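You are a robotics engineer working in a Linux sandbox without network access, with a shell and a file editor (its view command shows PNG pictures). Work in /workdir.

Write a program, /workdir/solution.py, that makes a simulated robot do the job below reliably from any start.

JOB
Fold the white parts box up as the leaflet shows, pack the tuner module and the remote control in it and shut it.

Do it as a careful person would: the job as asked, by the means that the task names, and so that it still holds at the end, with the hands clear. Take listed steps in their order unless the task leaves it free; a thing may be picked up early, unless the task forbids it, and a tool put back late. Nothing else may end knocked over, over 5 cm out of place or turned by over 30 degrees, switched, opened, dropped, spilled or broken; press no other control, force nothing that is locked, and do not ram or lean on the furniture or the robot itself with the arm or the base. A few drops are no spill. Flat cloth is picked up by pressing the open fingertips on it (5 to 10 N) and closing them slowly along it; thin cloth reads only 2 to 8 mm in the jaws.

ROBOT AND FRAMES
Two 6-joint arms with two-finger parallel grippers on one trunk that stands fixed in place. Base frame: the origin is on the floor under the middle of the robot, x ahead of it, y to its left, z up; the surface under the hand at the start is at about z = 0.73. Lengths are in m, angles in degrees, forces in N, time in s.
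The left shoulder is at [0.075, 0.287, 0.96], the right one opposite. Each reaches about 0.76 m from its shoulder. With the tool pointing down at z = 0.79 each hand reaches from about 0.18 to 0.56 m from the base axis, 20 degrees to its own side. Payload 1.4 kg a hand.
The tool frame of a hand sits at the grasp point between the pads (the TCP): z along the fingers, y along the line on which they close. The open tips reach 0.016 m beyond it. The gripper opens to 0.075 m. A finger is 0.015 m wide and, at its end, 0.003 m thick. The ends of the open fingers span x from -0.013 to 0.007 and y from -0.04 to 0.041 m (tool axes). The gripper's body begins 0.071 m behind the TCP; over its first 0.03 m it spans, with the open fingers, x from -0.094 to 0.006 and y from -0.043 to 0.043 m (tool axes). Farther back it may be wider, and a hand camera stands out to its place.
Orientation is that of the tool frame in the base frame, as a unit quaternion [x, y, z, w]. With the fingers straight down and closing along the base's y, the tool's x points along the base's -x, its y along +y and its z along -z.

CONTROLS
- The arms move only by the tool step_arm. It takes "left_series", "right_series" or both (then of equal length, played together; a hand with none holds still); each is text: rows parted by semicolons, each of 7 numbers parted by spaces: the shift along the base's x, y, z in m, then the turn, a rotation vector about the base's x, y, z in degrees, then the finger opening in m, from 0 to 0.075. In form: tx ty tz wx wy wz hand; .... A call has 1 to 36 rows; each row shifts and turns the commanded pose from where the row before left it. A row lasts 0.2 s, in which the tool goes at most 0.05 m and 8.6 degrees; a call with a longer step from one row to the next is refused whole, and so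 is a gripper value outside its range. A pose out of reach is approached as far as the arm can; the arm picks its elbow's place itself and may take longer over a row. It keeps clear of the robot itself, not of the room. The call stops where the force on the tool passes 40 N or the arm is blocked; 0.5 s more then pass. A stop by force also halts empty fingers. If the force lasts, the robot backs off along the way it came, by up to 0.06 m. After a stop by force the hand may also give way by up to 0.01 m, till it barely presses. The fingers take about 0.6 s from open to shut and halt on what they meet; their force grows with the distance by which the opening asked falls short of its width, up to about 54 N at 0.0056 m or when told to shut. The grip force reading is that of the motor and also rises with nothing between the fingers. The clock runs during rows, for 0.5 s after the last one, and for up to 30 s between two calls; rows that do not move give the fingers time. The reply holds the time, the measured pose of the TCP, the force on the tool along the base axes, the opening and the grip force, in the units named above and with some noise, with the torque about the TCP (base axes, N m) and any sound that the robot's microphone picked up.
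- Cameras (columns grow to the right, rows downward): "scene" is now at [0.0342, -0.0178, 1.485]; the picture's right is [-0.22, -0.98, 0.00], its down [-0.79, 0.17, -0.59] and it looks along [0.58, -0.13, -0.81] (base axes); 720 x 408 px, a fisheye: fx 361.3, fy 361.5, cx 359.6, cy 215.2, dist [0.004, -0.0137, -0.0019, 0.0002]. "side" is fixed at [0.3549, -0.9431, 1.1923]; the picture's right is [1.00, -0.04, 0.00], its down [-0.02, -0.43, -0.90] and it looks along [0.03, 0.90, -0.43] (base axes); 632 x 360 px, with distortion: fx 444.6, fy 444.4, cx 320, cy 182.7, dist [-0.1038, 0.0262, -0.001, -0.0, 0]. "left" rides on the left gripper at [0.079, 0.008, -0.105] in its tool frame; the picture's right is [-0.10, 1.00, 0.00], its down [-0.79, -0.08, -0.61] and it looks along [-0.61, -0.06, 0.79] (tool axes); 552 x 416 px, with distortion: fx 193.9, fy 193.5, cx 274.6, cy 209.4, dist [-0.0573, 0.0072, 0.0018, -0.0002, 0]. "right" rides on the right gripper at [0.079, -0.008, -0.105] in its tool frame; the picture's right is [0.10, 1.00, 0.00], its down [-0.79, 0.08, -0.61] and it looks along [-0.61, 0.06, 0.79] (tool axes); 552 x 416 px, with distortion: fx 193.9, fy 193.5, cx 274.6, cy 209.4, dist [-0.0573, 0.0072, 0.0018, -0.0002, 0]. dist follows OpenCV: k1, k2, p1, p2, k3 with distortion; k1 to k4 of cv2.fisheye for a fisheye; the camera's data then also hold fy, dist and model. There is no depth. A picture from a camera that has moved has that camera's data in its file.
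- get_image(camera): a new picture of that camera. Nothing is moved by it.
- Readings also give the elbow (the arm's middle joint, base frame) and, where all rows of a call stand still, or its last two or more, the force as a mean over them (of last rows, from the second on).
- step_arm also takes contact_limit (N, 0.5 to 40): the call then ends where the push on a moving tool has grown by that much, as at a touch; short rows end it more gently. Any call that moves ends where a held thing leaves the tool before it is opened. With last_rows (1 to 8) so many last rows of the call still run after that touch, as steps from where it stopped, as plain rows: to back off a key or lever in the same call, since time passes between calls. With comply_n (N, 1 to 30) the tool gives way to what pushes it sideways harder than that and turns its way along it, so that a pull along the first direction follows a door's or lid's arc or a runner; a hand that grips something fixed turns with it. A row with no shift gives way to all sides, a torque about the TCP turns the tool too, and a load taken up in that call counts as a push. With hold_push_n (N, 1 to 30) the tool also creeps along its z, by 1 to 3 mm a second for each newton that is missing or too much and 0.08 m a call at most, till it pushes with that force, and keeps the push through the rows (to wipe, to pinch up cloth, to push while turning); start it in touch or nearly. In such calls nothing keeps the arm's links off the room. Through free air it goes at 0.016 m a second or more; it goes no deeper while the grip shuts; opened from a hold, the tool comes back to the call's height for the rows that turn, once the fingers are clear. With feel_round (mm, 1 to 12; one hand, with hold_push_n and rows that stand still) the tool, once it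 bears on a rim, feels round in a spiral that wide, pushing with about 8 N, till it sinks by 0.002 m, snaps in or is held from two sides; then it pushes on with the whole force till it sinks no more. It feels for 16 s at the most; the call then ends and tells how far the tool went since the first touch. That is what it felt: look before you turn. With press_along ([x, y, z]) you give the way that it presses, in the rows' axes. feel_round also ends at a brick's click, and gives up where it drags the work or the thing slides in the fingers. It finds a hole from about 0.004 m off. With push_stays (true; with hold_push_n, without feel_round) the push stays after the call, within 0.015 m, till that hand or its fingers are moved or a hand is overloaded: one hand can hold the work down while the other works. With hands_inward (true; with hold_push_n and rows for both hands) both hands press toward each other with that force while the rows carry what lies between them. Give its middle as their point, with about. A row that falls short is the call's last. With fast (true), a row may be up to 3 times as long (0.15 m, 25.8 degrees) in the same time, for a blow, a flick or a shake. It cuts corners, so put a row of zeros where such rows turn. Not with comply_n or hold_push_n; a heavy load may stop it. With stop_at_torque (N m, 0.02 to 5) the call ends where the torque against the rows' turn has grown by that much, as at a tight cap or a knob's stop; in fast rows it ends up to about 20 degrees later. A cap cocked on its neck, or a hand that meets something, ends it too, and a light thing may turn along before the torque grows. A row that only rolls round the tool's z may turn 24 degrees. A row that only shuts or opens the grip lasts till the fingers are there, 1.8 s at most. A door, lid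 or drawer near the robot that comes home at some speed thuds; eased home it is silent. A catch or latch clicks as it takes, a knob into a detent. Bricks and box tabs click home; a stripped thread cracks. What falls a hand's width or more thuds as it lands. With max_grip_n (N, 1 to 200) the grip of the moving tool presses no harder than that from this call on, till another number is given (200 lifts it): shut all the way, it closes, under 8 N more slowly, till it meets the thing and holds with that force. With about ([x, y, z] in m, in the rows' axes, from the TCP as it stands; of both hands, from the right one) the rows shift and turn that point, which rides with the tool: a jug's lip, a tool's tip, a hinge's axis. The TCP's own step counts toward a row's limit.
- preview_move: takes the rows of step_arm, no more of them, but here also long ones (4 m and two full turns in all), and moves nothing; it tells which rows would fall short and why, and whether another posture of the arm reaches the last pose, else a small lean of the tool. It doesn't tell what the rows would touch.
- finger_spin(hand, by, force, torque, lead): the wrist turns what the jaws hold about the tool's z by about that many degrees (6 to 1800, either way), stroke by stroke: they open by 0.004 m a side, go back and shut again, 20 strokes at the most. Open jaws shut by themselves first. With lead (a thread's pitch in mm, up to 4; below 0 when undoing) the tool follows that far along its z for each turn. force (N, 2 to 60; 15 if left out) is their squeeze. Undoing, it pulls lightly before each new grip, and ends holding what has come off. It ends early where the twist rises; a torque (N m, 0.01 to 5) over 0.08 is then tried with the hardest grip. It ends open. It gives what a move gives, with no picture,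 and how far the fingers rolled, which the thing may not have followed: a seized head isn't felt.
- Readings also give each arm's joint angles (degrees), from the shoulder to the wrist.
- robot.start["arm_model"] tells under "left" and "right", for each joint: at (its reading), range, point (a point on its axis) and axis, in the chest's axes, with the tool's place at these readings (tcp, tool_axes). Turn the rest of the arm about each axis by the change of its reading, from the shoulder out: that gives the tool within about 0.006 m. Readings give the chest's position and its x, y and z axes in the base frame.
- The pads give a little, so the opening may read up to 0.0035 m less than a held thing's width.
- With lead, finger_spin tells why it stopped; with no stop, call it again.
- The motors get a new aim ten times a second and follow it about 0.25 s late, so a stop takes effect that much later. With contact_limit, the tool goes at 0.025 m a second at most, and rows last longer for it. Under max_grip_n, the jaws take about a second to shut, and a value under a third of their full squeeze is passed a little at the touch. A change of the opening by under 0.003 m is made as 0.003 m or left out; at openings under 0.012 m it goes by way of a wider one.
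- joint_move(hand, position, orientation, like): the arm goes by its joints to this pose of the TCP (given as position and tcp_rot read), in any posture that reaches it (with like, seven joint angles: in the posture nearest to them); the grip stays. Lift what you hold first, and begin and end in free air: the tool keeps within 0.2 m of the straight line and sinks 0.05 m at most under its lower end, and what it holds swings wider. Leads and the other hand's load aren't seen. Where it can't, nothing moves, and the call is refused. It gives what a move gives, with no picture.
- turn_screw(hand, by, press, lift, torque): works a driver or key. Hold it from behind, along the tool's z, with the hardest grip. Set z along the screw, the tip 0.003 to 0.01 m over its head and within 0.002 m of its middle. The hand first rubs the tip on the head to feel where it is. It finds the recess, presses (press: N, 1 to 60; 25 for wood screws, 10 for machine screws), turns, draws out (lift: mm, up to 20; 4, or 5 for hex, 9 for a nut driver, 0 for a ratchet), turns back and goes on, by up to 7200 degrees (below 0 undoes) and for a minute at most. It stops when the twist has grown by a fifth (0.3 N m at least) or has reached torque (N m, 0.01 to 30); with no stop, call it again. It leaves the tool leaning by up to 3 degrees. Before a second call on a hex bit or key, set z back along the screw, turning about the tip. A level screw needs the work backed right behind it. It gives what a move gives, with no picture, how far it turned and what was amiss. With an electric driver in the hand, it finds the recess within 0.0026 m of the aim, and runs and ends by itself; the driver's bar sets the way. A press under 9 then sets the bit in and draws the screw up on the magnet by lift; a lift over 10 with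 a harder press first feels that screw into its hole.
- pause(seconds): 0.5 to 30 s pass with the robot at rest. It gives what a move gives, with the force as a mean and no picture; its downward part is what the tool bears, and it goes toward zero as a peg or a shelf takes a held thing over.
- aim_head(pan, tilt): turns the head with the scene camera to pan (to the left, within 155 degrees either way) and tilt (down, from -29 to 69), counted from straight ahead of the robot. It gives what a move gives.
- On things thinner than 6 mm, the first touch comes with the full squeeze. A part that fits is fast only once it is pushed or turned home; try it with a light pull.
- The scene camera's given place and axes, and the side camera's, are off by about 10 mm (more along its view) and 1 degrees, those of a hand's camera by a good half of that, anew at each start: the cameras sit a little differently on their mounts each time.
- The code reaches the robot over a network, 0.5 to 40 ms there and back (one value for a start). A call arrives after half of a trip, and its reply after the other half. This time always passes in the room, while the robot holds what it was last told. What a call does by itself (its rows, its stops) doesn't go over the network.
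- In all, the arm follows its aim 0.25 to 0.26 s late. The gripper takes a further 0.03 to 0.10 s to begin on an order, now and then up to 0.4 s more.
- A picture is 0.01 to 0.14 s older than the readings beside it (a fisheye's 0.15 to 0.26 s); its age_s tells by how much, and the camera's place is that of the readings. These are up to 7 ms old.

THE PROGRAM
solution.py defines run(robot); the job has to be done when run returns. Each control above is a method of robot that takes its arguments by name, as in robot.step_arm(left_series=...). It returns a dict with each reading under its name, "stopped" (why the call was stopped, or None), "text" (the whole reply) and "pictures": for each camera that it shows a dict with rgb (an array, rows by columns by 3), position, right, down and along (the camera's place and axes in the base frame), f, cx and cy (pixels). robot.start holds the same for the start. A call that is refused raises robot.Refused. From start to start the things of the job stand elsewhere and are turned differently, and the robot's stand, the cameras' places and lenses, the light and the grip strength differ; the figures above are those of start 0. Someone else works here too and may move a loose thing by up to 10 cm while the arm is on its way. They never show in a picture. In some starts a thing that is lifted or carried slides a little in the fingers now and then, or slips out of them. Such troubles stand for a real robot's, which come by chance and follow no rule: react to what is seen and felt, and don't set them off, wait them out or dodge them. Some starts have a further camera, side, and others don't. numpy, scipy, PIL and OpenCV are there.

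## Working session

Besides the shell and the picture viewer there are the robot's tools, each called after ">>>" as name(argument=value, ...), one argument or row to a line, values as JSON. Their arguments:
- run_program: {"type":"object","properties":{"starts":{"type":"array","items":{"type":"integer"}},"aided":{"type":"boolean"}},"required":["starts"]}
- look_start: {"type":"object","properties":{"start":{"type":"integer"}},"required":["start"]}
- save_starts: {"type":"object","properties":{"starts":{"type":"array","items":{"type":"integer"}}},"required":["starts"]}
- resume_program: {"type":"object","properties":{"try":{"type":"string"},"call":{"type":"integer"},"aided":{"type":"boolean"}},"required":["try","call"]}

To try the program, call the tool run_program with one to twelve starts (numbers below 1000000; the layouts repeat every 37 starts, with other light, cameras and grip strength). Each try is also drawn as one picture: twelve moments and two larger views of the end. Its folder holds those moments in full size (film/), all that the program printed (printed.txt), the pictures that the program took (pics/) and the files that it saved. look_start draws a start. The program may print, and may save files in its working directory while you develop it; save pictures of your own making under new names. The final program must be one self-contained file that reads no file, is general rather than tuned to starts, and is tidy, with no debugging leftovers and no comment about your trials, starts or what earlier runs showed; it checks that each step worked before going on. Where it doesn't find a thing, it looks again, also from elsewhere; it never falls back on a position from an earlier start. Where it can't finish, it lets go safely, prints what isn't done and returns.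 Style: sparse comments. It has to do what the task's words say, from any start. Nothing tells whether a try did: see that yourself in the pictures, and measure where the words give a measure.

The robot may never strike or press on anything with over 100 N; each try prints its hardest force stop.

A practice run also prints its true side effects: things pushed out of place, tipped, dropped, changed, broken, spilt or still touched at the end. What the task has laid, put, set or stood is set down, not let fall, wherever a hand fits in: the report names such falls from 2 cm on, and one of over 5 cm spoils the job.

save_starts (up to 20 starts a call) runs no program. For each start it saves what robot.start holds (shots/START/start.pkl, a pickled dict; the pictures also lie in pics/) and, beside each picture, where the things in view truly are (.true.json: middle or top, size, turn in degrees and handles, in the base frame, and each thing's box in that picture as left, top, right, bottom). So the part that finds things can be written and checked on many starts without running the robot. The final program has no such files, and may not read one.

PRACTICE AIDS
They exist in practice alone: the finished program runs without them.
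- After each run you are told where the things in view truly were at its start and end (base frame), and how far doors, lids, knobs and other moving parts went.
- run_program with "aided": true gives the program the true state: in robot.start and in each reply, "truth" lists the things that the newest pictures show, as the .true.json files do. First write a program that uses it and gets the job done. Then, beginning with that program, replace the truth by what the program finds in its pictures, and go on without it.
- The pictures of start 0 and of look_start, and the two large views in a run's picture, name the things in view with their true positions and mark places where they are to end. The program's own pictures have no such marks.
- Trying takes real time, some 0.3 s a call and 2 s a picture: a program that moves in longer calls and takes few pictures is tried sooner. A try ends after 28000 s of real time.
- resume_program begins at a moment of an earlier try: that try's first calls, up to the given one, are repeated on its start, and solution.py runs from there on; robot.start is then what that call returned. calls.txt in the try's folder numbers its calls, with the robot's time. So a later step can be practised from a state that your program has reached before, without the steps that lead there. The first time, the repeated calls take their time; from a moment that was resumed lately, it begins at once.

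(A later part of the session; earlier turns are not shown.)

```bash
cd /workdir; cat src/g_walls.py src/k_job.py
```

```text
# The least angle at which an ear has to stay, and how far it is bent for that.
EARS = {'front': (78, 150), 'back': (88, 167)}
EAR_GRIPS = [(-1, 30, 12, 0), (-1, 41, 3, 0), (-1, 41, 12, 0), (1, 30, 3, 0), (1, 30, 12, 0), (1, -12, 12, 0),
             *itertools.product([1], (0, 15), (3, 12), (0, -20, 20))]


def corner(ear):
    return (1 if 'right' in ear else -1), (1 if 'back' in ear else -1)


def sweeping(box, ear, key, angle, slack=14.0, height=24.0, out=0.0, push=0.0):
    """One finger against an ear at this angle, the other outside the ear's side wall."""
    (s, t), (side, pitch, lean, twist) = corner(ear), key
    R = rot(box.way(0, s) * lean) @ attitude(azimuth(box.way(0, -t * side)) + twist, azimuth(box.way(0, t)), pitch)
    opening, normal = 6 + slack + 42 * sin(angle), vec(s * cos(angle), t * sin(angle), 0)
    tip = TIP + (6 * side, -np.sign(R[:, 1] @ box.way(s, 0)) * (opening / 2 + 3 * (angle < 90)), 0)
    spot = vec(s * (98 + out - 42 * sin(angle)), t * (68.3 + 42 * cos(angle)), height) + normal * CARD / 2
    return Way(box.point(*spot), R, tip, opening, box.way(*-normal * push))


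def cracking(box, ear, key, angle, height=14.0, out=0.0, push=0.0):
    """The outer pad against the ear. Pushed any higher, the side wall tips in and the ear jams on the floor."""
    way = sweeping(box, ear, key, angle, 0, height, out, push).moved(box.way(0, corner(ear)[1] * 6 * cos(angle)))
    return way.but(opening=45.0, tip=vec(way.tip[0], -np.sign(way.tip[1]) * 22.5, way.tip[2]))


def righting(box, ear, key, out, height, push=0.0):
    """The outer finger against the ear's side wall."""
    (s, t), R = corner(ear), sweeping(box, ear, key, 90).R
    tip = TIP + (6 * key[0], np.sign(R[:, 1] @ box.way(s, 0)) * 20, 0)
    return Way(box.point(s * (98 + out), t * min(30, 36 - key[1] * 0.4), height), R, tip, 40.0, box.way(-s * push, 0))


def plan_ear(rig, box, ear):
    card, workers = box.standing(family(PANELS[ear][0])), []
    for hand, key in itertools.product(HANDS, EAR_GRIPS):
        side, pitch, lean, twist = key
        ways = [cracking(box, ear, key, min(box.angles[ear], 0), out=20), cracking(box, ear, key, 60),
                sweeping(box, ear, key, 90, push=2), sweeping(box, ear, key, 160, 0)]
        ways += [righting(box, ear, key, -1, 42, 3.5)] * ('back' in ear)
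        cost = abs(pitch - (8 if side > 0 else 35)) / 60 + 0.4 * (side < 0) + abs(lean - 6) / 50 + abs(twist) / 50
        workers.append(Option(rig, hand, key, ways, card, cost))
    return with_holder(rig, box, workers, [(0, -corner(ear)[1] * y, CARD) for y in (50, 100, 150)], box.standing())


def right_wall(rig, hand, ear, key):
    """Pushes a side wall in till its ears stand on the floor. The crease's friction keeps it there."""
    way = functools.partial(righting, rig.box, ear, key)
    rig.go(hand, way(22, 85), way(22, 60), way(20, 42), way(10, 42, 1), way(3, 42, 2), way(0, 42, 3), way(-1, 42, 3.5))
    note(rig, hand, 'nudged')  #D
    rig.go(hand, way(0, 42, 1.5), way(3, 42), way(14, 42), way(14, 85))
    note(rig, hand, 'left')  #D
    rig.belief.expect(PANELS[ear][0], 89, 3)


def fold_ear(rig, ear, worker, holder):
    """Sweeps an ear round and squeezes it against its side wall, while the other hand holds the box."""
    hand, key, wall, (least, top) = worker.hand, worker.key, PANELS[ear][0], EARS[ear.split()[1]]

    def way(*state, **more):
        return sweeping(rig.box, ear, key, *state, **more)

    def astride(angle, *state):
        return cracking(rig.box, ear, key, angle, *state)

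    def push(rows):
        rig.play({hand: rows})
        if norm(rig.arms[hand].here().p - rows[-1].p) > 22:
            raise Trouble(f'the {ear} jammed')
    rig.park(hand)
    hold(rig, holder)
    rig.approach(hand, astride(0, 85, -25))
    for k in range(4):
        angle = rig.box.angles[ear]
        if k and angle >= least:
            break
        if angle < 30:
            above = astride(angle, 85, 20)
            rows = line(rig.arms[hand].way, above) + line(above, astride(angle, 8, 20), 5) + [astride(angle, 7, 10)]
            push(rows + [astride(a, 7 + max(a, 0) / 5, 0, 2) for a in np.linspace(angle, 70, 9)])
            note(rig, hand, 'cracked')  #D
            rig.go(hand, astride(45, 20), astride(35, 24, 8), astride(35, 85, 8))
        out, start = 24 * np.tan(np.radians(key[2])), np.clip(angle - 35, 0, 45)
        rows = line(rig.arms[hand].way, way(start, 0, 85, 10)) + line(way(start, 0, 85, 10), way(start, 0, 14, 10), 5)
        push(rows + [way(a, min(a / 6, 8), 12 + a / 10, push=2) for a in np.linspace(start, 110, 9)])
        note(rig, hand, 'swept')  #D
        rows = [way(110 + (top - 110) * t, 8 * min(1.2 - 1.2 * t, 1), out=out * t, push=2 * (1 - t)) for t in np.linspace(1 / 6, 1, 6)]
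        rig.play({hand: rows + [rows[-1]] * 2})
        note(rig, hand, 'top')  #D
        rig.call('pause', seconds=8)
        rows = [way(a, 3 + (top - a) / 10, out=out) for a in np.linspace(top, 60, 9)]
        above = way(55, 16, 85, out)
        rig.play({hand: rows + through(rows[-1], above, above.moved(rig.box.way(corner(ear)[0] * -35, 0)))})
        note(rig, hand, 'up')  #D
        rig.belief.expect(ear, 0.58 * top, 12)
        rig.belief.expect(wall, 83, 5)
        rig.look(hand)
    if min(rig.box.angles[name] for name in family(wall)) > 60:
        right_wall(rig, hand, ear, key)
    rig.park(hand)
    release(rig, holder.hand)


def nudging(box, panel, key, y, lean, opening=0.0, push=0.0, ahead=0.0, facing=1):
    """The leading fingertip on a panel's outer face, at this y of the flat blank, the hand leaning outward."""
    (place, side, pitch), k, inward = key, NAMES.index(panel), box.way(0, facing)
    camera = azimuth(box.way(side, 0))
    R = rot(np.cross(inward, Z) * lean) @ attitude(camera, camera, pitch)
    tip = TIP + (6 * np.sign(pitch), np.sign(R[:, 1] @ inward) * (opening / 2 + 1.5), 0)
    return Way(box.on(k, vec(place, y, 0)), R, tip, opening, box.R[k, :, 2] * push + inward * ahead)


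NUDGES = list(itertools.product((0, -20, 20), (1, -1), (-25, -12, 0, 12, 25)))


def rolling(box, key, front, roll, reach, *state):
    return nudging(box.folded({'front': front, 'top': roll / 2, 'inner': roll / 2}), 'inner', key, -136.4 - reach, *state)


def plan_roll(rig, box):
    states = [(0, 12, 70, 40), (15, 27, 46, 40, 0, 3), (90, 40, 42, 22, 70, 3), (90, 100, 38, 18, 62, 4, 1),
              (90, 180, 42, 0, 10, 0, 4)]
    card = box.standing(family('front') + ['right front ear', 'left front ear'])
    swept = np.concatenate([box.folded({'front': 90, 'top': a, 'inner': a}).standing() for a in (20, 45)])
    workers = [Option(rig, hand, key, [rolling(box, key, *state) for state in states], card, abs(key[0]) / 100 + abs(key[2]) / 60)
               for hand in HANDS for key in NUDGES]
    return with_holder(rig, box, workers, [(x, y, CARD) for y in (35, 20, 50) for x in (0, -40, 40)], swept)


def between(*states, count):
    """States that run evenly from each of these to the next."""
    return [state for a, b in zip(states, states[1:]) for state in np.linspace(a, b, count + 1)[1:]]


def rock_home(rig, hand, astride):
    """The tabs jam on the floor under a plain squeeze. Rocking the grip walks them to their slots."""
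    def rocked(lean):
        return astride.but(R=rot(rig.box.way(lean, 0)) @ astride.R, opening=0.0, force=-Z * 4)
    rig.heard = ''
    rig.play({hand: [rocked(0)] * 4}, max_grip_n=25)
    for k in range(12 if rig.arms[hand].width > 5 else 0):
        lean = 9 if rig.arms[hand].width > 15 else 7
        rig.go(hand, rocked(lean), rocked(-lean), rocked(0), max_grip_n=25 if k < 7 else 40)
        note(rig, hand, 'rocked')  #D
        if 'click' in rig.heard:
            break
    rig.go(hand, rocked(-6), rocked(0))
    free = astride.but(opening=30.0)
    rig.play({hand: [free] * 3 + line(free, free.moved(Z * 70), 4)}, max_grip_n=200)
    note(rig, hand, 'open')  #D
    return 'click' in rig.heard


def roll_front(rig, worker, holder):
    """Raises the front wall, rolls its top over the ears and squeezes the inner wall home."""
    hand, key = worker.hand, worker.key

    def way(*state):
        return rolling(rig.box, key, *state)

    def entry():
        box = rig.box
        spot = way(box.angles['front'], angle_of(box, 'top'), 56, 40).moved(box.way(0, -14, -12))
        return spot.moved(Z * max(TABLE + 6 - spot.p[2], 0))
    rig.park(hand)
    hold(rig, holder)
    rig.approach(hand, entry().moved(rig.box.way(0, -15, 60)))
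    rig.go(hand, entry().moved(rig.box.way(0, -8, 10)), entry())
    note(rig, hand, 'entry')  #D
    front, roll = rig.box.angles['front'], angle_of(rig.box, 'top')
    states = [(front, roll, 52, 40, 0, 0, 0), (max(front, 15), roll + 15, 48, 40, 0, 2, 0),
              (max(front, 45), roll + 22, 47, 35, 0, 2, 0), (max(front, 70), roll + 24, 46, 28, 35, 2, 0),
              (88, roll + 26, 46, 22, 70, 2.3, 0), (88, max(75, roll + 30), 44, 20, 72, 4, -1),
              (89, max(100, roll + 35), 44, 18, 66, 4.5, 0), (90, 122, 45, 12, 51, 4.5, 2), (90, 141, 44, 7, 38, 3, 3),
              (90, 153, 43, 3, 29, 1.5, 3), (90, 166, 41, 0, 18, 0, 2)]
    rig.go(hand, entry().moved(rig.box.way(0, 14)))
    rig.play({hand: [way(*state) for state in between(*states, count=5)]})
    note(rig, hand, 'rolled')  #D
    if not rock_home(rig, hand, way(90, 180, 42, 0, 10).at(TIP)):
        rig.belief.expect('front', 55, 20)
        expect_fold(rig, 'top', 100, 20)
        raise Trouble('the tabs of the front wall did not click home')
    for name, angle in (('front', 90), ('top', 82), ('inner', 98), ('right side', 89), ('left side', 89),
                        ('right front ear', 90), ('left front ear', 90)):
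        rig.belief.expect(name, angle, 1)
    rig.park(hand)
    release(rig, holder.hand)


# ---------------------------------------------------------------- the job

class Step:
    """Its planner and its moves, the angles that it usually leaves, and the least sum of these that will do."""

    def __init__(self, name, planner, moves, subject=(), usual=None, least=0, need=0.35):
        self.name, self.planner, self.moves, self.subject = name, planner, moves, subject
        self.usual, self.least, self.need = usual or {}, least, need

    def plan(self, rig, box):
        return self.planner(rig, box, *self.subject)

    def done(self, rig):
        if not self.usual:
            return self.subject[0].packed
        return sum(rig.box.angles[name] for name in self.usual) >= self.least


def stages(first, things):
    """The leaflet's steps, in groups that can be done with the box at one place."""
    def raising_steps(name, usual, least):
        return [Step(f'bend up the {name}', plan_fold, fold, [name], {name: 62}, 50),
                Step(f'crease the {name}', plan_press, press_over, [name], {name: usual}, least)]
    second = other(first)
    ears = [Step(f'fold in the {side} {end} ear', plan_ear, fold_ear, [f'{side} {end} ear'], {f'{side} {end} ear': 90}, EARS[end][0] - 2)
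            for side in (first, second) for end in ('front', 'back')]
    return [raising_steps(first + ' side', 87, 77),
            [*raising_steps(second + ' side', 87, 77), *ears,
             Step('bend the top of the front wall', plan_fold, fold, ['top'], {'top': 8, 'inner': 8}, 8),
             Step('roll the front wall over the ears', plan_roll, roll_front, (), {'front': 90, 'top': 82, 'inner': 98}, 255)],
            [*raising_steps(first + ' wing', 100, 88), *raising_steps(second + ' wing', 100, 88),
             Step('bend up the flap', plan_fold, fold, ['flap'], {'flap': 45}, 38)],
            [Step('lift the lid', plan_lift, lift_lid, (), {'back': 16, 'lid': 15}, 20, 0.3),
             Step('raise the back wall', plan_raise, raise_back, (), {'back': 46}, 34, 0.12)],
            [*(Step(f'pack the {thing.name}', plan_put, pack, [thing]) for thing in things),
             Step('shut the lid', plan_lid, shut_lid, (), {'back': 88, 'lid': 92}, 174)]]


def find_box(rig, efforts):
    for pan in (0, 15, -15):
        rig.stand_back(pan)
        shot = rig.shot('scene')
        if rig.glance(shot, efforts, least=0.5):
            return shot
    raise Trouble('the box was not found')


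def survey(rig, things):
    shot = find_box(rig, ANYWHERE)
    rig.park()
    for hand in HANDS:
        rig.glance(rig.shot(hand), least=0.55)
    rig.table = Table(rig.belief.camera(*shot[:3]), rig.box, shot[3])
    rig.belief.table = rig.table.edge, rig.table.foot
    note(rig, None, 'table', rig.belief.table)  #D
    for thing in things:
        if not sight(rig, thing, shot, vec(450, 0, TABLE), 680):
            locate(rig, thing)
        rig.table.single_out(thing)


def let_go(rig):
    """Sets down what is carried, takes the load off both hands and draws them clear, the holding one last."""
    if rig.carrying:
        (hand, way), rig.carrying = rig.carrying, None
        if rig.arms[hand].width > 12:
            rig.travel({hand: way.moved(Z * 30)})
            set_down(rig, hand, way, OPEN)
    for hand in sorted(HANDS, key=lambda hand: -rig.arms[hand].way.force[2]):
        arm = rig.arms[hand]
        here = arm.here().at(TIP).but(opening=min(arm.width + 20, OPEN) if arm.width > 1.5 else 0.0)
        for away in (-here.R[:, 2] * 80, Z * 80, Z * 30) if here.p[2] < rig.box.cloud()[:, 2].max() + 70 else ():
            try:
                rig.play({hand: [here] * 3 + through(here, here.moved(Z * 5), here.moved(Z * 5 + away))}, max_grip_n=200)
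                break
            except Trouble:
                here = arm.here().at(TIP)
        rig.rest(hand)
    for hand in HANDS:
        rig.park(hand)


def recover(rig, step):
    """Lets go, and sees afresh how things stand."""
    let_go(rig)
    # Ears are left to the hands' cameras, as the head's sees them edge on.
    for name in step.usual:
        rig.belief.expect(name, rig.box.angles[name], 5 if 'ear' in name else 25)
    *view, balls = find_box(rig, FAR)
    for name in step.usual:
        rig.belief.expect(name, rig.box.angles[name], 12 if 'ear' in name else 7)
    for thing in () if step.usual else step.subject:
        thing.packed = thing.lifted and thing.lies_in(rig.belief.camera(*view), rig.box, balls)
        if not thing.packed:
            locate(rig, thing)


def perform(rig, steps, eager):
    step, rig.failed = steps[0], set()
    for _ in range(6):
        if step.done(rig):
            return
        options = []
        try:
            options = arrange(rig, steps, eager)
            step.moves(rig, *step.subject, *options)
        except Trouble as trouble:
            print(f'Trying again to {step.name}: {trouble}.')
            recover(rig, step)
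        rig.failed |= {(option.hand, option.key) for option in options[:1]}
    if not step.done(rig):
        raise Trouble(f'it failed to {step.name}')


def run(robot):
    rig, left = Rig(robot), ['the whole job']
    rig = begin(robot)  #D
    things = [Thing('tuner module', 70, False, -17), Thing('remote control', 120, True, 33)]
    try:
        survey(rig, things)
        first = max(HANDS, key=lambda side: plan_fold(rig, rig.box, side + ' side')[1].worth)
        rig.first, rig.things = first, things  #D
        groups = stages(first, things)
        left = [step.name for group in groups for step in group]
        for group in groups:
            for k in range(len(group)):
                perform(rig, group[k:], k == 0 and group is not groups[0])
                left.pop(0)
        rig.park()
        print('The box is folded, packed and shut.')
    except Trouble as trouble:
        print(f'Stopped, as {trouble}. Not done: {", ".join(left)}.')
        try:
            let_go(rig)
        except Trouble as trouble:
            print(f'The hands may not be clear: {trouble}.')
    note(rig, None, 'END', {short(n): v for n, v in D.angles.items()}, 'real %.0f cpu %.0f' % (time.time() - D.t0, time.process_time()))  #D
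```

```bash
cd /workdir; cat src/h_pack.py src/j_place.py; cat src/z_debug.py
```

```text
# ---------------------------------------------------------------- packing

def grasping(spot, camera, tilt, opening, lean=0):
    R = rot(rot(Z * camera) @ X * lean) @ attitude(camera, camera, tilt)
    return Way(spot + Z * (2.5 + abs(sin(lean)) * opening / 2), R, TIP + X * 6 * np.sign(tilt), opening)


def taking(thing, key, opening=OPEN):
    turn, tilt, twist, off, lean = key[:5]
    return grasping(thing.p + rot(Z * (thing.yaw + turn)) @ X * off, thing.yaw + turn + twist, tilt, opening, lean)


def putting(box, thing, key, height=0.0, opening=Thing.width):
    return grasping(box.point(0, thing.place, CARD + height), box.yaw + key[5], key[1], opening)


def plan_put(rig, box, thing):
    card = box.standing()
    margin, option = best([Option(rig, hand, (turn, tilt), [putting(box, thing, (0, tilt, 0, 0, 0, turn), z) for z in (0, 75)], card)
                           for hand, turn, tilt in itertools.product(HANDS, (0, 180), (20, 5, 35))])
    return min(margin, (norm((card - thing.p)[:, :2], axis=1).min() - 62) / 40), option


def plan_pack(rig, box, thing):
    """The grip, and the least height at which the thing can be carried to its place."""
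    options, card, shadow = [], box.standing(), box.shadow()
    for hand, turn, put, tilt in itertools.product(HANDS, (0, 180), (0, 180), (20, 5, 35, -10)):
        key = turn, tilt, 0, 0, 0, put
        first, last = taking(thing, key), putting(box, thing, key)
        ends = min(Option(rig, hand, key, [first, first.moved(Z * 60)], shadow, spare=10).margin,
                   Option(rig, hand, key, [last, last.moved(Z * 60)], card).margin)
        for height in (76, 120, 170, card[:, 2].max() - TABLE + 20) if ends > 0 or not options else ():
            path = through(first.moved(Z * height).but(opening=Thing.width), last.moved(Z * height))
            option = Option(rig, hand, (*key, height), path[::2], card, abs(tilt - 20) / 40 + height / 100, spare=10)
            load = [way.p + rot(Z * azimuth(way.R[:, 0])) @ X * t for way in path for t in np.linspace(-0.5, 0.5, 6) * (thing.length - 30)]
            option.limit(ends, (cdist(np.add(load, Z * 14), card).min() - 23) / 6)
            options.append(option)
    return best(options)


def plan_fetch(rig, box, thing):
    """A grip on a thing that is too far or too awkward to pack, and a nearer place to slide it to."""
    options, card = [], np.r_[box.cloud(), box.shadow()]
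    for hand, turn, tilt, twist, off, lean in itertools.product(
            HANDS, (0, 180), (20, 35, 45, -10), (0, -20, 20, -35, 35), (0, thing.length / 2 - 20), (0, -8, 8)):
        first = taking(thing, (turn, tilt, twist, off, lean))
        cost = abs(tilt - 20) / 100 + abs(twist) / 70 + off / 150 + abs(lean) / 20
        options.append(Option(rig, hand, (turn, tilt, twist, off, lean), [first, first.moved(Z * 35)], card, cost, spare=10))
    margin, option = best(options)
    hand, first = option.hand, taking(thing, option.key, Thing.width)
    home, goals = vec(400, 330 if hand == 'left' else -330, TABLE), []
    for way, length, turn in itertools.product(range(0, 360, 30), (25, 60, 100, 140), (0, -25, 25)):
        last = first.moved(rot(Z * way) @ X * length).but(R=rot(Z * turn) @ first.R)
        path = line(first, last, 4)
        load = np.array([w.p + rot(Z * azimuth(w.R[:, 0])) @ X * (option.key[3] + t * thing.length) for w in path for t in (-0.4, 0, 0.4)])
        goal = Option(rig, hand, (way, length, turn), path, card, norm(last.p - home) / 50 + abs(wrap(azimuth(last.R[:, 0]) - 180)) / 60, spare=10)
        goal.limit(0.4, (rig.table.room(load) - 25) / 15, (cdist(load, card) - 30) / 15, (load[:, 0] - rig.table.edge - 25) / 15)
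        goals.append(goal)
    room, goal = best(goals)
    return min(margin, room), option, goal


def sight(rig, thing, shot, centre, span):
    name, picture, q, balls = shot
    found = thing.seek(rig.belief.camera(name, picture, q), rig.box, balls, rig.table.edge, centre, span)
    note_thing(rig, thing, name, found)  #D
    return found


def locate(rig, thing):
    """Looks for a thing all over the table, from one viewpoint after another."""
    for pan, name in ((0, 'scene'), (None, 'left'), (None, 'right'), (None, 'scene'), (30, 'scene'), (-30, 'scene')):
        rig.park() if pan is None else rig.stand_back(pan)
        if sight(rig, thing, rig.shot(name), vec(450, 0, TABLE), 680):
            return
    raise Trouble(f'the {thing.name} was not found')


def take(rig, thing, option):
    """Grips a thing, looking again and again on the way down. Gives up if it no longer lies as planned."""
    hand, key, arm, planned = option.hand, option.key, rig.arms[option.hand], copy.copy(thing)
    rig.park()
    rig.travel({hand: taking(thing, key).moved(Z * 75)})
    for span, lower in ((130, 32), (130, 24), (40, None)):
        rig.rest(hand)
        last = thing.p
        if not sight(rig, thing, rig.shot(hand), thing.p, span):
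            raise Trouble(f'the {thing.name} is not where it was')
        if norm(thing.p - planned.p) > 50 or abs(thing.yaw - planned.yaw) > 20 or lower is None and norm(thing.p - last) > 25:
            rig.go(hand, arm.way.moved(Z * max(TABLE + 75 - arm.way.p[2], 0)))
            return False
        way = taking(thing, key)
        if lower == 32:
            rig.go(hand, way.moved(Z * 60), way.moved(Z * lower))
        elif lower:
            rig.go(hand, way.moved(Z * lower), way.moved(Z * 8), way, way.but(force=-Z * 3), way.but(force=-Z * 6))
            here = arm.here()
            note(rig, hand, 'touched')  #D
            finger = Y * OPEN / 2 * -np.sign(here.R[2, 1])
            rig.belief.touch(hand, arm.q, here.tip + finger, TABLE)
            here = arm.here()
            rig.go(hand, here, here.moved(Z * 4))
    rig.go(hand, way.moved(Z * 1), way)
    rig.play({hand: [taking(thing, key, 0.0)] * 7}, max_grip_n=30)
    note(rig, hand, 'grasped')  #D
    if not 12 < arm.width < 50:
        raise Trouble(f'the grip missed the {thing.name}')
    rig.carrying = hand, arm.way
    return True


def set_down(rig, hand, way, opening):
    width = rig.arms[hand].width
    rig.go(hand, way.moved(Z * 4), way, way.but(force=-Z * 4))
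    note(rig, hand, 'put')  #D
    held, rig.carrying, free = rig.arms[hand].width > 12, None, way.but(opening=min(max(opening, width + 7), OPEN))
    rig.play({hand: [free] * 3 + line(free, free.moved(Z * 80), 5)}, max_grip_n=200)
    return held


def fetch(rig, thing):
    margin, option, goal = plan_fetch(rig, rig.box, thing)
    note(rig, None, 'FETCH', option.hand, option.key, goal.key, round(margin, 2))  #D
    if margin < 0:
        raise Trouble(f'the {thing.name} is out of reach')
    if take(rig, thing, option):
        (way, length, turn), first = goal.key, rig.arms[option.hand].way
        last = first.moved(rot(Z * way) @ X * length).but(R=rot(Z * turn) @ first.R)
        rig.play({option.hand: line(first, last, 10)})
        set_down(rig, option.hand, last, OPEN)
        thing.yaw = azimuth(-last.R[:, 0])
        thing.p = (last.p + rot(Z * thing.yaw) @ X * -option.key[3]) * (1, 1, 0) + Z * TABLE
        if not sight(rig, thing, rig.shot(option.hand), thing.p, 80):
            raise Trouble(f'the {thing.name} is not where it was put')


def pack(rig, thing, _):
    rig.table.things = [lying for lying in rig.table.things if lying is not thing]
    for _ in range(5):
        margin, option = plan_pack(rig, rig.box, thing)
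        note(rig, None, 'PACK', option.hand, option.key, round(margin, 2))  #D
        if margin < 0.15:
            fetch(rig, thing)
        elif take(rig, thing, option):
            break
    else:
        raise Trouble(f'the {thing.name} could not be taken')
    hand, key, height, thing.lifted = option.hand, option.key, option.key[6], True
    rig.watch()

    def over(height):
        return putting(rig.box, thing, key, height, 0.0)
    rig.go(hand, rig.arms[hand].way.moved(Z * height), over(height), over(76))
    rig.look(hand)
    if rig.arms[hand].width < 12:
        raise Trouble(f'the {thing.name} slipped out')
    rig.go(hand, over(70), over(25))
    thing.packed = set_down(rig, hand, over(0), 0)
    rig.park(hand)
    note(rig, None, 'packed', thing.packed, fmt((vec(*D.things[thing.name]['centre']) * 1000 - Shape(*D.pose, {}).origin) @ Shape(*D.pose, {}).axes) if D.things else '')  #D


# ---------------------------------------------------------------- moving the box

def gripping(box, key, opening, off=0.0):
    """A side wall between the fingers."""
    wall, place, side, pitch = key[:4]
    edge = EDGES[wall]
    along = box.way(*edge.along)
    camera = azimuth(along * side)
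    R = rot(along * (90 - box.angles[wall])) @ attitude(camera, camera, pitch)
    spot = box.on(NAMES.index(wall), edge.middle + edge.along * place + edge.out * 34 + Z * CARD / 2)
    return Way(spot - R[:, 2] * off, R, TIP, opening)


def place_of(box):
    return vec(*box.origin[:2], box.yaw)


def toward(box, goal, share):
    return Shape(*(place_of(box) + share * np.subtract(goal, place_of(box))), box.angles)


def standing_sides(box):
    return [wall for wall in ('right side', 'left side') if box.angles[wall] > 45]


def shift(rig, goal):
    """Slides the box toward a place by one of its side walls."""
    box, options = rig.box, []
    for wall, share in itertools.product(standing_sides(box), (1, 0.6, 0.3)):
        middle, last = toward(box, goal, share / 2), toward(box, goal, share)
        cards = [shape.shadow([wall]) for shape in (box, last)]
        for hand, *key in itertools.product(HANDS, [wall], (0, -25, 25), (1, -1), (0, -20, 20, 35), [share]):
            ways = [gripping(box, key, 34, off) for off in (0, 55)]
            option = Option(rig, hand, key, ways, cards[0], 2.5 * (1 - share) + abs(key[1]) / 100 + abs(key[3]) / 100)
            if option.margin > 0:
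                option.limit(Option(rig, hand, key, [gripping(last, key, 34, off) for off in (0, 55)], cards[1]).margin,
                             Option(rig, hand, key, [gripping(middle, key, 3)], []).margin, 0.6)
            options.append(option)
    margin, option = best(options)
    hand, key, share = option.hand, option.key, option.key[4]
    note(rig, None, 'SHIFT', fmt(place_of(box)), '->', fmt(goal), hand, key, round(margin, 2))  #D
    if margin < 0:
        raise Trouble('the box cannot be taken by a wall')
    rig.park(other(hand))
    rig.approach(hand, gripping(box, key, 34, 55))
    box = rig.box
    rig.go(hand, gripping(box, key, 34, 35), gripping(box, key, 34))
    change = share * (goal - place_of(box))
    count = int(max(norm(change[:2]) / 12, abs(change[2]) / 3)) + 3
    last, rows = toward(box, goal, share), [gripping(toward(box, goal, t), key, 0.0) for t in np.linspace(0, share, count)]
    rig.belief.x[SLOTS['box']] = place_of(last)
    rig.belief.doubt(SLOTS['box'], (5, 5, 3))
    rig.play({hand: rows[:1] * 5 + rows + rows[-1:]}, max_grip_n=25)
    note(rig, hand, 'shifted')  #D
    free = gripping(last, key, 30)
    rig.play({hand: [free] * 3 + line(free, gripping(last, key, 30, 65), 4)}, max_grip_n=200)
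    rig.look(hand)


def drag(rig, goal):
    """Draws the flat blank toward a place under a fingertip, which slips by about a third."""
    box = rig.box
    move = vec(*goal[:2], TABLE) - box.origin
    way = move / norm(move)
    move = way * min(norm(move), 60)
    spot = (*(box.axes.T @ -move)[:2] / 2, CARD)
    options = [option for hand in HANDS for option in holders(rig, box, hand, [spot], [], 10)]
    for option in options:
        option.limit(Option(rig, option.hand, (), [holding(box, option.key, 10).moved(move * 1.5)], []).margin)
    margin, option = best(options)
    hand = option.hand
    note(rig, None, 'DRAG', fmt(place_of(box)), '->', fmt(goal), hand, option.key[1:], round(margin, 2))  #D
    if margin < 0:
        raise Trouble('the box is out of reach')
    rig.park(other(hand))
    hold(rig, option, 10)
    pull = rig.arms[hand].way.but(force=way * 4 - Z * 10)
    rig.belief.x[SLOTS['box']] += move
    rig.belief.doubt(SLOTS['box'], (15, 15, 3))
    rig.play({hand: line(rig.arms[hand].way, pull, 4) + line(pull, pull.moved(move * 1.5), 16)})
    release(rig, hand)
    rig.look(hand)


def places(rig, box):
    """Where the box can be slid to, those first that suit the arms best. Its own place counts for more."""
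    side, edge, here = -1 if cos(box.yaw) > 0 else 1, rig.table.edge, tuple(place_of(box))

    def cost(place):
        x, y, yaw = place
        off = norm(((x - 398) / 35, (y * side + 5) / 60, wrap(yaw - 90 - side * 89) / 9))
        return off + max(edge + 100 - x, 0) / 45 - 0.8 * (place == here)

    def room(shape):
        return rig.table.room(shape.cloud()[::3]).min()

    yaws = [box.yaw + wrap(90 + side * (89 + turn) - box.yaw) for turn in range(-21, 15, 7)] if standing_sides(box) else [box.yaw]
    now = room(box)
    for place in sorted([here, *itertools.product(range(353, 500, 15), np.arange(-205, 220, 25) * side, yaws)], key=cost):
        if place == here or place[0] > edge + 55 and room(toward(box, place, 1)) > 22 and all(
                room(toward(box, place, share)) > min(now - 3, 10) for share in (0.15, 0.4, 0.7)):
            yield place


def choose_place(rig, steps):
    """A place where all these steps are within easy reach, or else the first of them."""
    box = rig.box
    here, free = tuple(place_of(box)), list(itertools.islice(places(rig, box), 120))

    @functools.cache
    def ease(place, k):
        shape = Shape(*place, box.angles).folded({name: angle for step in steps[:k] for name, angle in step.usual.items()})
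        return steps[k].plan(rig, shape)[0] / steps[k].need * (2.5 if place == here else 1)

    for count, bar, tries in ((len(steps), 1, 40), (2, 1, 60), (1, 1, 120), (1, 0.2, 120)):
        order = list(range(len(steps)))[:count]
        for place in free[:tries] + [here]:
            failed = next((k for k in order if ease(place, k) < bar), None)
            if failed is None:
                return None if place == here else place
            order.sort(key=lambda k: k != failed)
    raise Trouble(f'there is no place where the hands can {steps[0].name}')


def arrange(rig, steps, eager):
    """The options for the first of these steps, once the box stands where they can be done."""
    for _ in range(4):
        margin, *options = steps[0].plan(rig, rig.box)
        goal = choose_place(rig, steps) if eager or margin < 0.3 * steps[0].need else None
        if goal is None:
            break
        for _ in range(3):
            off = goal - place_of(rig.box)
            if norm(off[:2]) > 8 or abs(off[2]) > 2.5 or not _:
                (shift if standing_sides(rig.box) else drag)(rig, goal)
        eager = False
    margin, *options = steps[0].plan(rig, rig.box) if goal else (margin, *options)
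    if margin < 0:
        raise Trouble(f'the hands do not reach to {steps[0].name}')
    note(rig, None, '==', steps[0].name, *[(o.hand, *(fmt(np.ravel(k)) if not isinstance(k, str) else k for k in o.key)) for o in options], '%.2f' % margin, 'at', fmt(place_of(rig.box)))  #D
    return options


# ================================================================ debugging
import os, pickle, sys, time
np.set_printoptions(precision=1, suppress=True, linewidth=200)
TRUE = {'front wall': 'front', 'wall top': 'top', 'inner wall': 'inner', 'back wall': 'back', 'lid flap': 'flap',
        'right lid wing': 'right wing', 'left lid wing': 'left wing'}
class D: calls = 0; angles = {}; pose = None; things = {}; shown = {}; cheat = True; tilt = 0; t0 = time.time(); z = 0
def short(n): return ''.join(w[0].upper() for w in n.split()[:-1]) + n.split()[-1]
def fmt(v, d=0): return ' '.join('%.*f' % (d, x) for x in v)
def take_truth(reply):
    for t in reply.get('truth') or []:
        n = t['name'][16:]; n = TRUE.get(n, n)
        if t['name'] == 'white parts box': D.pose = vec(t['centre'][0] * 1000, t['centre'][1] * 1000, t['yaw']); D.tilt = t['tilt']; D.z = t['centre'][2] * 1000 - 731
        elif t['name'].startswith('white parts box') and 'now' in t: D.angles[n] = t['now']
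        else: D.things[t['name']] = t
def note(rig, hand, *words):
    out = [D.calls, *words]
    if hand:
        a = rig.arms[hand]; b = rig.box; w = a.here(); J = jacobian(hand, a.q, a.way.tip)[:3]; W = 1 / (FRICTION * STIFFNESS + 30)
        F = np.linalg.lstsq(np.r_[J.T * W[:, None], np.eye(3) / 20], np.r_[STIFFNESS * (inverse(hand, *a.command) - a.q) * W, ZERO], rcond=None)[0]
        out += ['|', hand[0], 'tip', fmt((w.p - b.origin) @ b.axes), 'err', fmt((w.p - a.way.p) @ b.axes), 'F', fmt(F @ b.axes), 'g %.1f' % a.width]
        if rig.arms[other(hand)].way.force.any() and rig.reply[other(hand) + '_force'][2] < 9: out += ['HOLD', rig.reply[other(hand) + '_force'][2]]
    ch = {n: v for n, v in D.angles.items() if abs(v - D.shown.get(n, 0)) > 1.5}; D.shown.update(ch)
    out += ['|', *('%s %.0f' % (short(n), v) for n, v in ch.items())]
    if D.pose is not None:
        d = D.pose - D.shown.get('pose', D.pose); d[2] = wrap(d[2])
        if abs(d).max() > 2 or D.tilt > 1.5: out += ['| box moved', fmt(d), 'tilt %.0f' % D.tilt]
        if abs(d).max() > 2 or 'pose' not in D.shown: D.shown['pose'] = D.pose
    print(' '.join(map(str, out)).replace('np.float64', '').replace("'", ''))
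def save(rig):
    os.makedirs('st', exist_ok=True)
    if rig.table and not os.path.exists('table.pkl'): pickle.dump(rig.table, open('table.pkl', 'wb'))
    pickle.dump(({'lying': rig.table.things if rig.table else [], **{k: v for k, v in vars(rig).items() if k not in ('robot', 'reply', 'table')}}, {k: v for k, v in vars(D).items() if k[0] != '_'}), open('st/%d.pkl' % D.calls, 'wb'))
_call, _attempt, _rest, _glance, _picture = Rig.call, Rig.attempt, Rig.rest, Rig.glance, Rig.picture
def call(rig, control, **kw):
    r = _call(rig, control, **kw); D.calls += 1; take_truth(r)
    extra = [l[:170] for l in r['text'].split('\n') if 'left_position' in r and not l.startswith(('left_', 'right_', 'time', 'chest', 'head', 'left joints', 'right joints', 'stops so far'))]
    if extra: print('  ', D.calls, '>>', extra, [fmt(r[h + '_force']) for h in HANDS] if r['stopped'] else '')
    return r
def attempt(rig, *a, **k): r = _attempt(rig, *a, **k); save(rig); return r
def rest(rig, hand): _rest(rig, hand); save(rig)
def picture(rig, name):
    cam = _picture(rig, name); c = copy.copy(cam); del c.red, c.blue, c.grey, c.light, c.warmth
    pickle.dump(dict(cam=c, name=name, q={h: a.q for h, a in rig.arms.items()}, width={h: a.width for h, a in rig.arms.items()}, belief=rig.belief, balls=rig.blockers(name), angles=dict(D.angles), pose=D.pose, things=D.things), open('p_%03d_%s.pkl' % (D.calls, name), 'wb'))
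    D.last = cam; return cam
def glance(rig, shot, *a, **kw):
    name = shot[0]; found = _glance(rig, shot, *a, **kw)
    if D.pose is None: return found
    d = rig.belief.x[18:21] - D.pose; d[2] = wrap(d[2]); A = rig.box.angles
    bad = {short(n): '%.0f/%.0f' % (A[n], v) for n, v in D.angles.items() if abs(A[n] - v) > 5.5 and n not in ('top', 'inner')}
    if abs(A['top'] + A['inner'] - D.angles.get('top', 0) - D.angles.get('inner', 0)) > 6: bad['roll'] = '%.0f+%.0f' % (A['top'], A['inner'])
    if not found or bad or abs(d[:2]).max() > 12 or abs(d[2]) > 4 or name == 'scene':
        print('  ', D.calls, 'VISION', name, found, '%.2f' % rig.belief.share, fmt(d, 1), bad)
    return found
def note_route(rig, hand, ways):
    arm = rig.arms[hand]; cloud = rig.box.cloud(); gaps = []
    for w in ways:
        b = arm_balls(hand, arm.joints(w) + arm.error, w.opening)
        gaps.append([(cdist(b[:, :3], cloud).min(1) - b[:, 3]).min(), (rig.table.room(b[:, :3]) - b[:, 3]).min() if rig.table else 99, gap(b, rig.arms[other(hand)].balls())])
    gaps = np.array(gaps)
    if gaps.min() < 12: print('  ', D.calls, 'ROUTE', hand, 'gaps', fmt(gaps.min(0)), 'at', gaps.argmin(0), 'of', len(gaps))
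def note_thing(rig, th, name, found):
    T = D.things.get(th.name)
    if T and th.p is not None:
        e = (th.p - vec(*T['centre']) * 1000) @ rot(Z * (T['yaw'] + 90))
        print('  ', D.calls, 'SEEN', th.name[:6], name, found, '%.2f' % th.score, 'at', fmt(th.p[:2]), 'err', fmt(e[:2]), '%.0f' % (wrap(2 * (th.yaw - T['yaw'] - 90)) / 2), 'z %.0f tilt %.0f' % (T['centre'][2] * 1000 - 738, T['tilt']))
    else: print('  ', D.calls, 'SEEN', th.name[:6], name, found, '%.2f' % th.score)
Rig.call, Rig.attempt, Rig.rest, Rig.glance, Rig.picture = call, attempt, rest, glance, picture
class Loader(pickle.Unpickler):
    def find_class(self, module, name): return globals()[name] if name in ('Belief', 'Arm', 'Way', 'Camera', 'Option', 'Thing', 'Shape', 'Table', 'TopView') else super().find_class(module, name)
def load(f): return Loader(open(f, 'rb')).load()
def begin(robot, state=None):
    sys.stdout = open('log.txt', 'w', buffering=1)
    import types; sys.modules.setdefault(Rig.__module__, types.SimpleNamespace(**globals()))
    if not state:
        take_truth(robot.start); return Rig(robot)
    rig = Rig.__new__(Rig); rig.carrying = None; rig.heard = ''; a, d = load('/workdir/runs/%s/st/%d.pkl' % state); vars(rig).update(a)
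    rig.table = load('/workdir/runs/%s/table.pkl' % state[0]); rig.table.things = rig.lying; del rig.lying
    for k, v in d.items(): setattr(D, k, v)
    rig.robot, rig.reply = robot, robot.start; take_truth(robot.start)
    for arm in rig.arms.values(): arm.read(robot.start)
    return rig

def overlay(cam, shape, balls, scale=2):
    e = Outline(cam, shape, balls, (180, 570)); off, found = e.measure(cam, 2); im = cv2.resize(cam.rgb[..., ::-1], None, fx=scale, fy=scale, interpolation=cv2.INTER_CUBIC).copy()
    for p, o, f in zip(e.at, off, found): cv2.circle(im, tuple(np.round((p + 0.5) * scale - 0.5).astype(int).tolist()), 1, (0, 200, 0) if f and abs(o) < 1.2 else (255, 100, 0) if f else (0, 0, 255), -1)
    return im

def carry_on(robot, state, name, stop=None):
    rig = begin(robot, state); going = False
    try:
        for g, group in enumerate(stages(rig.first, rig.things)):
            for k, st in enumerate(group):
                going |= name in st.name
                if going:
                    perform(rig, group[k:], k == 0 and g > 0)
                    if stop and stop in st.name: return
    except Trouble as e: print('STOPPED', e); let_go(rig)
    note(rig, None, 'END', {short(n): v for n, v in D.angles.items()})
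def offline(run, call):
    rig = Rig.__new__(Rig); a, d = load('/workdir/runs/%s/st/%d.pkl' % (run, call)); vars(rig).update(a)
    rig.table = load('/workdir/runs/%s/table.pkl' % run); rig.table.things = rig.lying
    for k, v in d.items(): setattr(D, k, v)
    return rig
```

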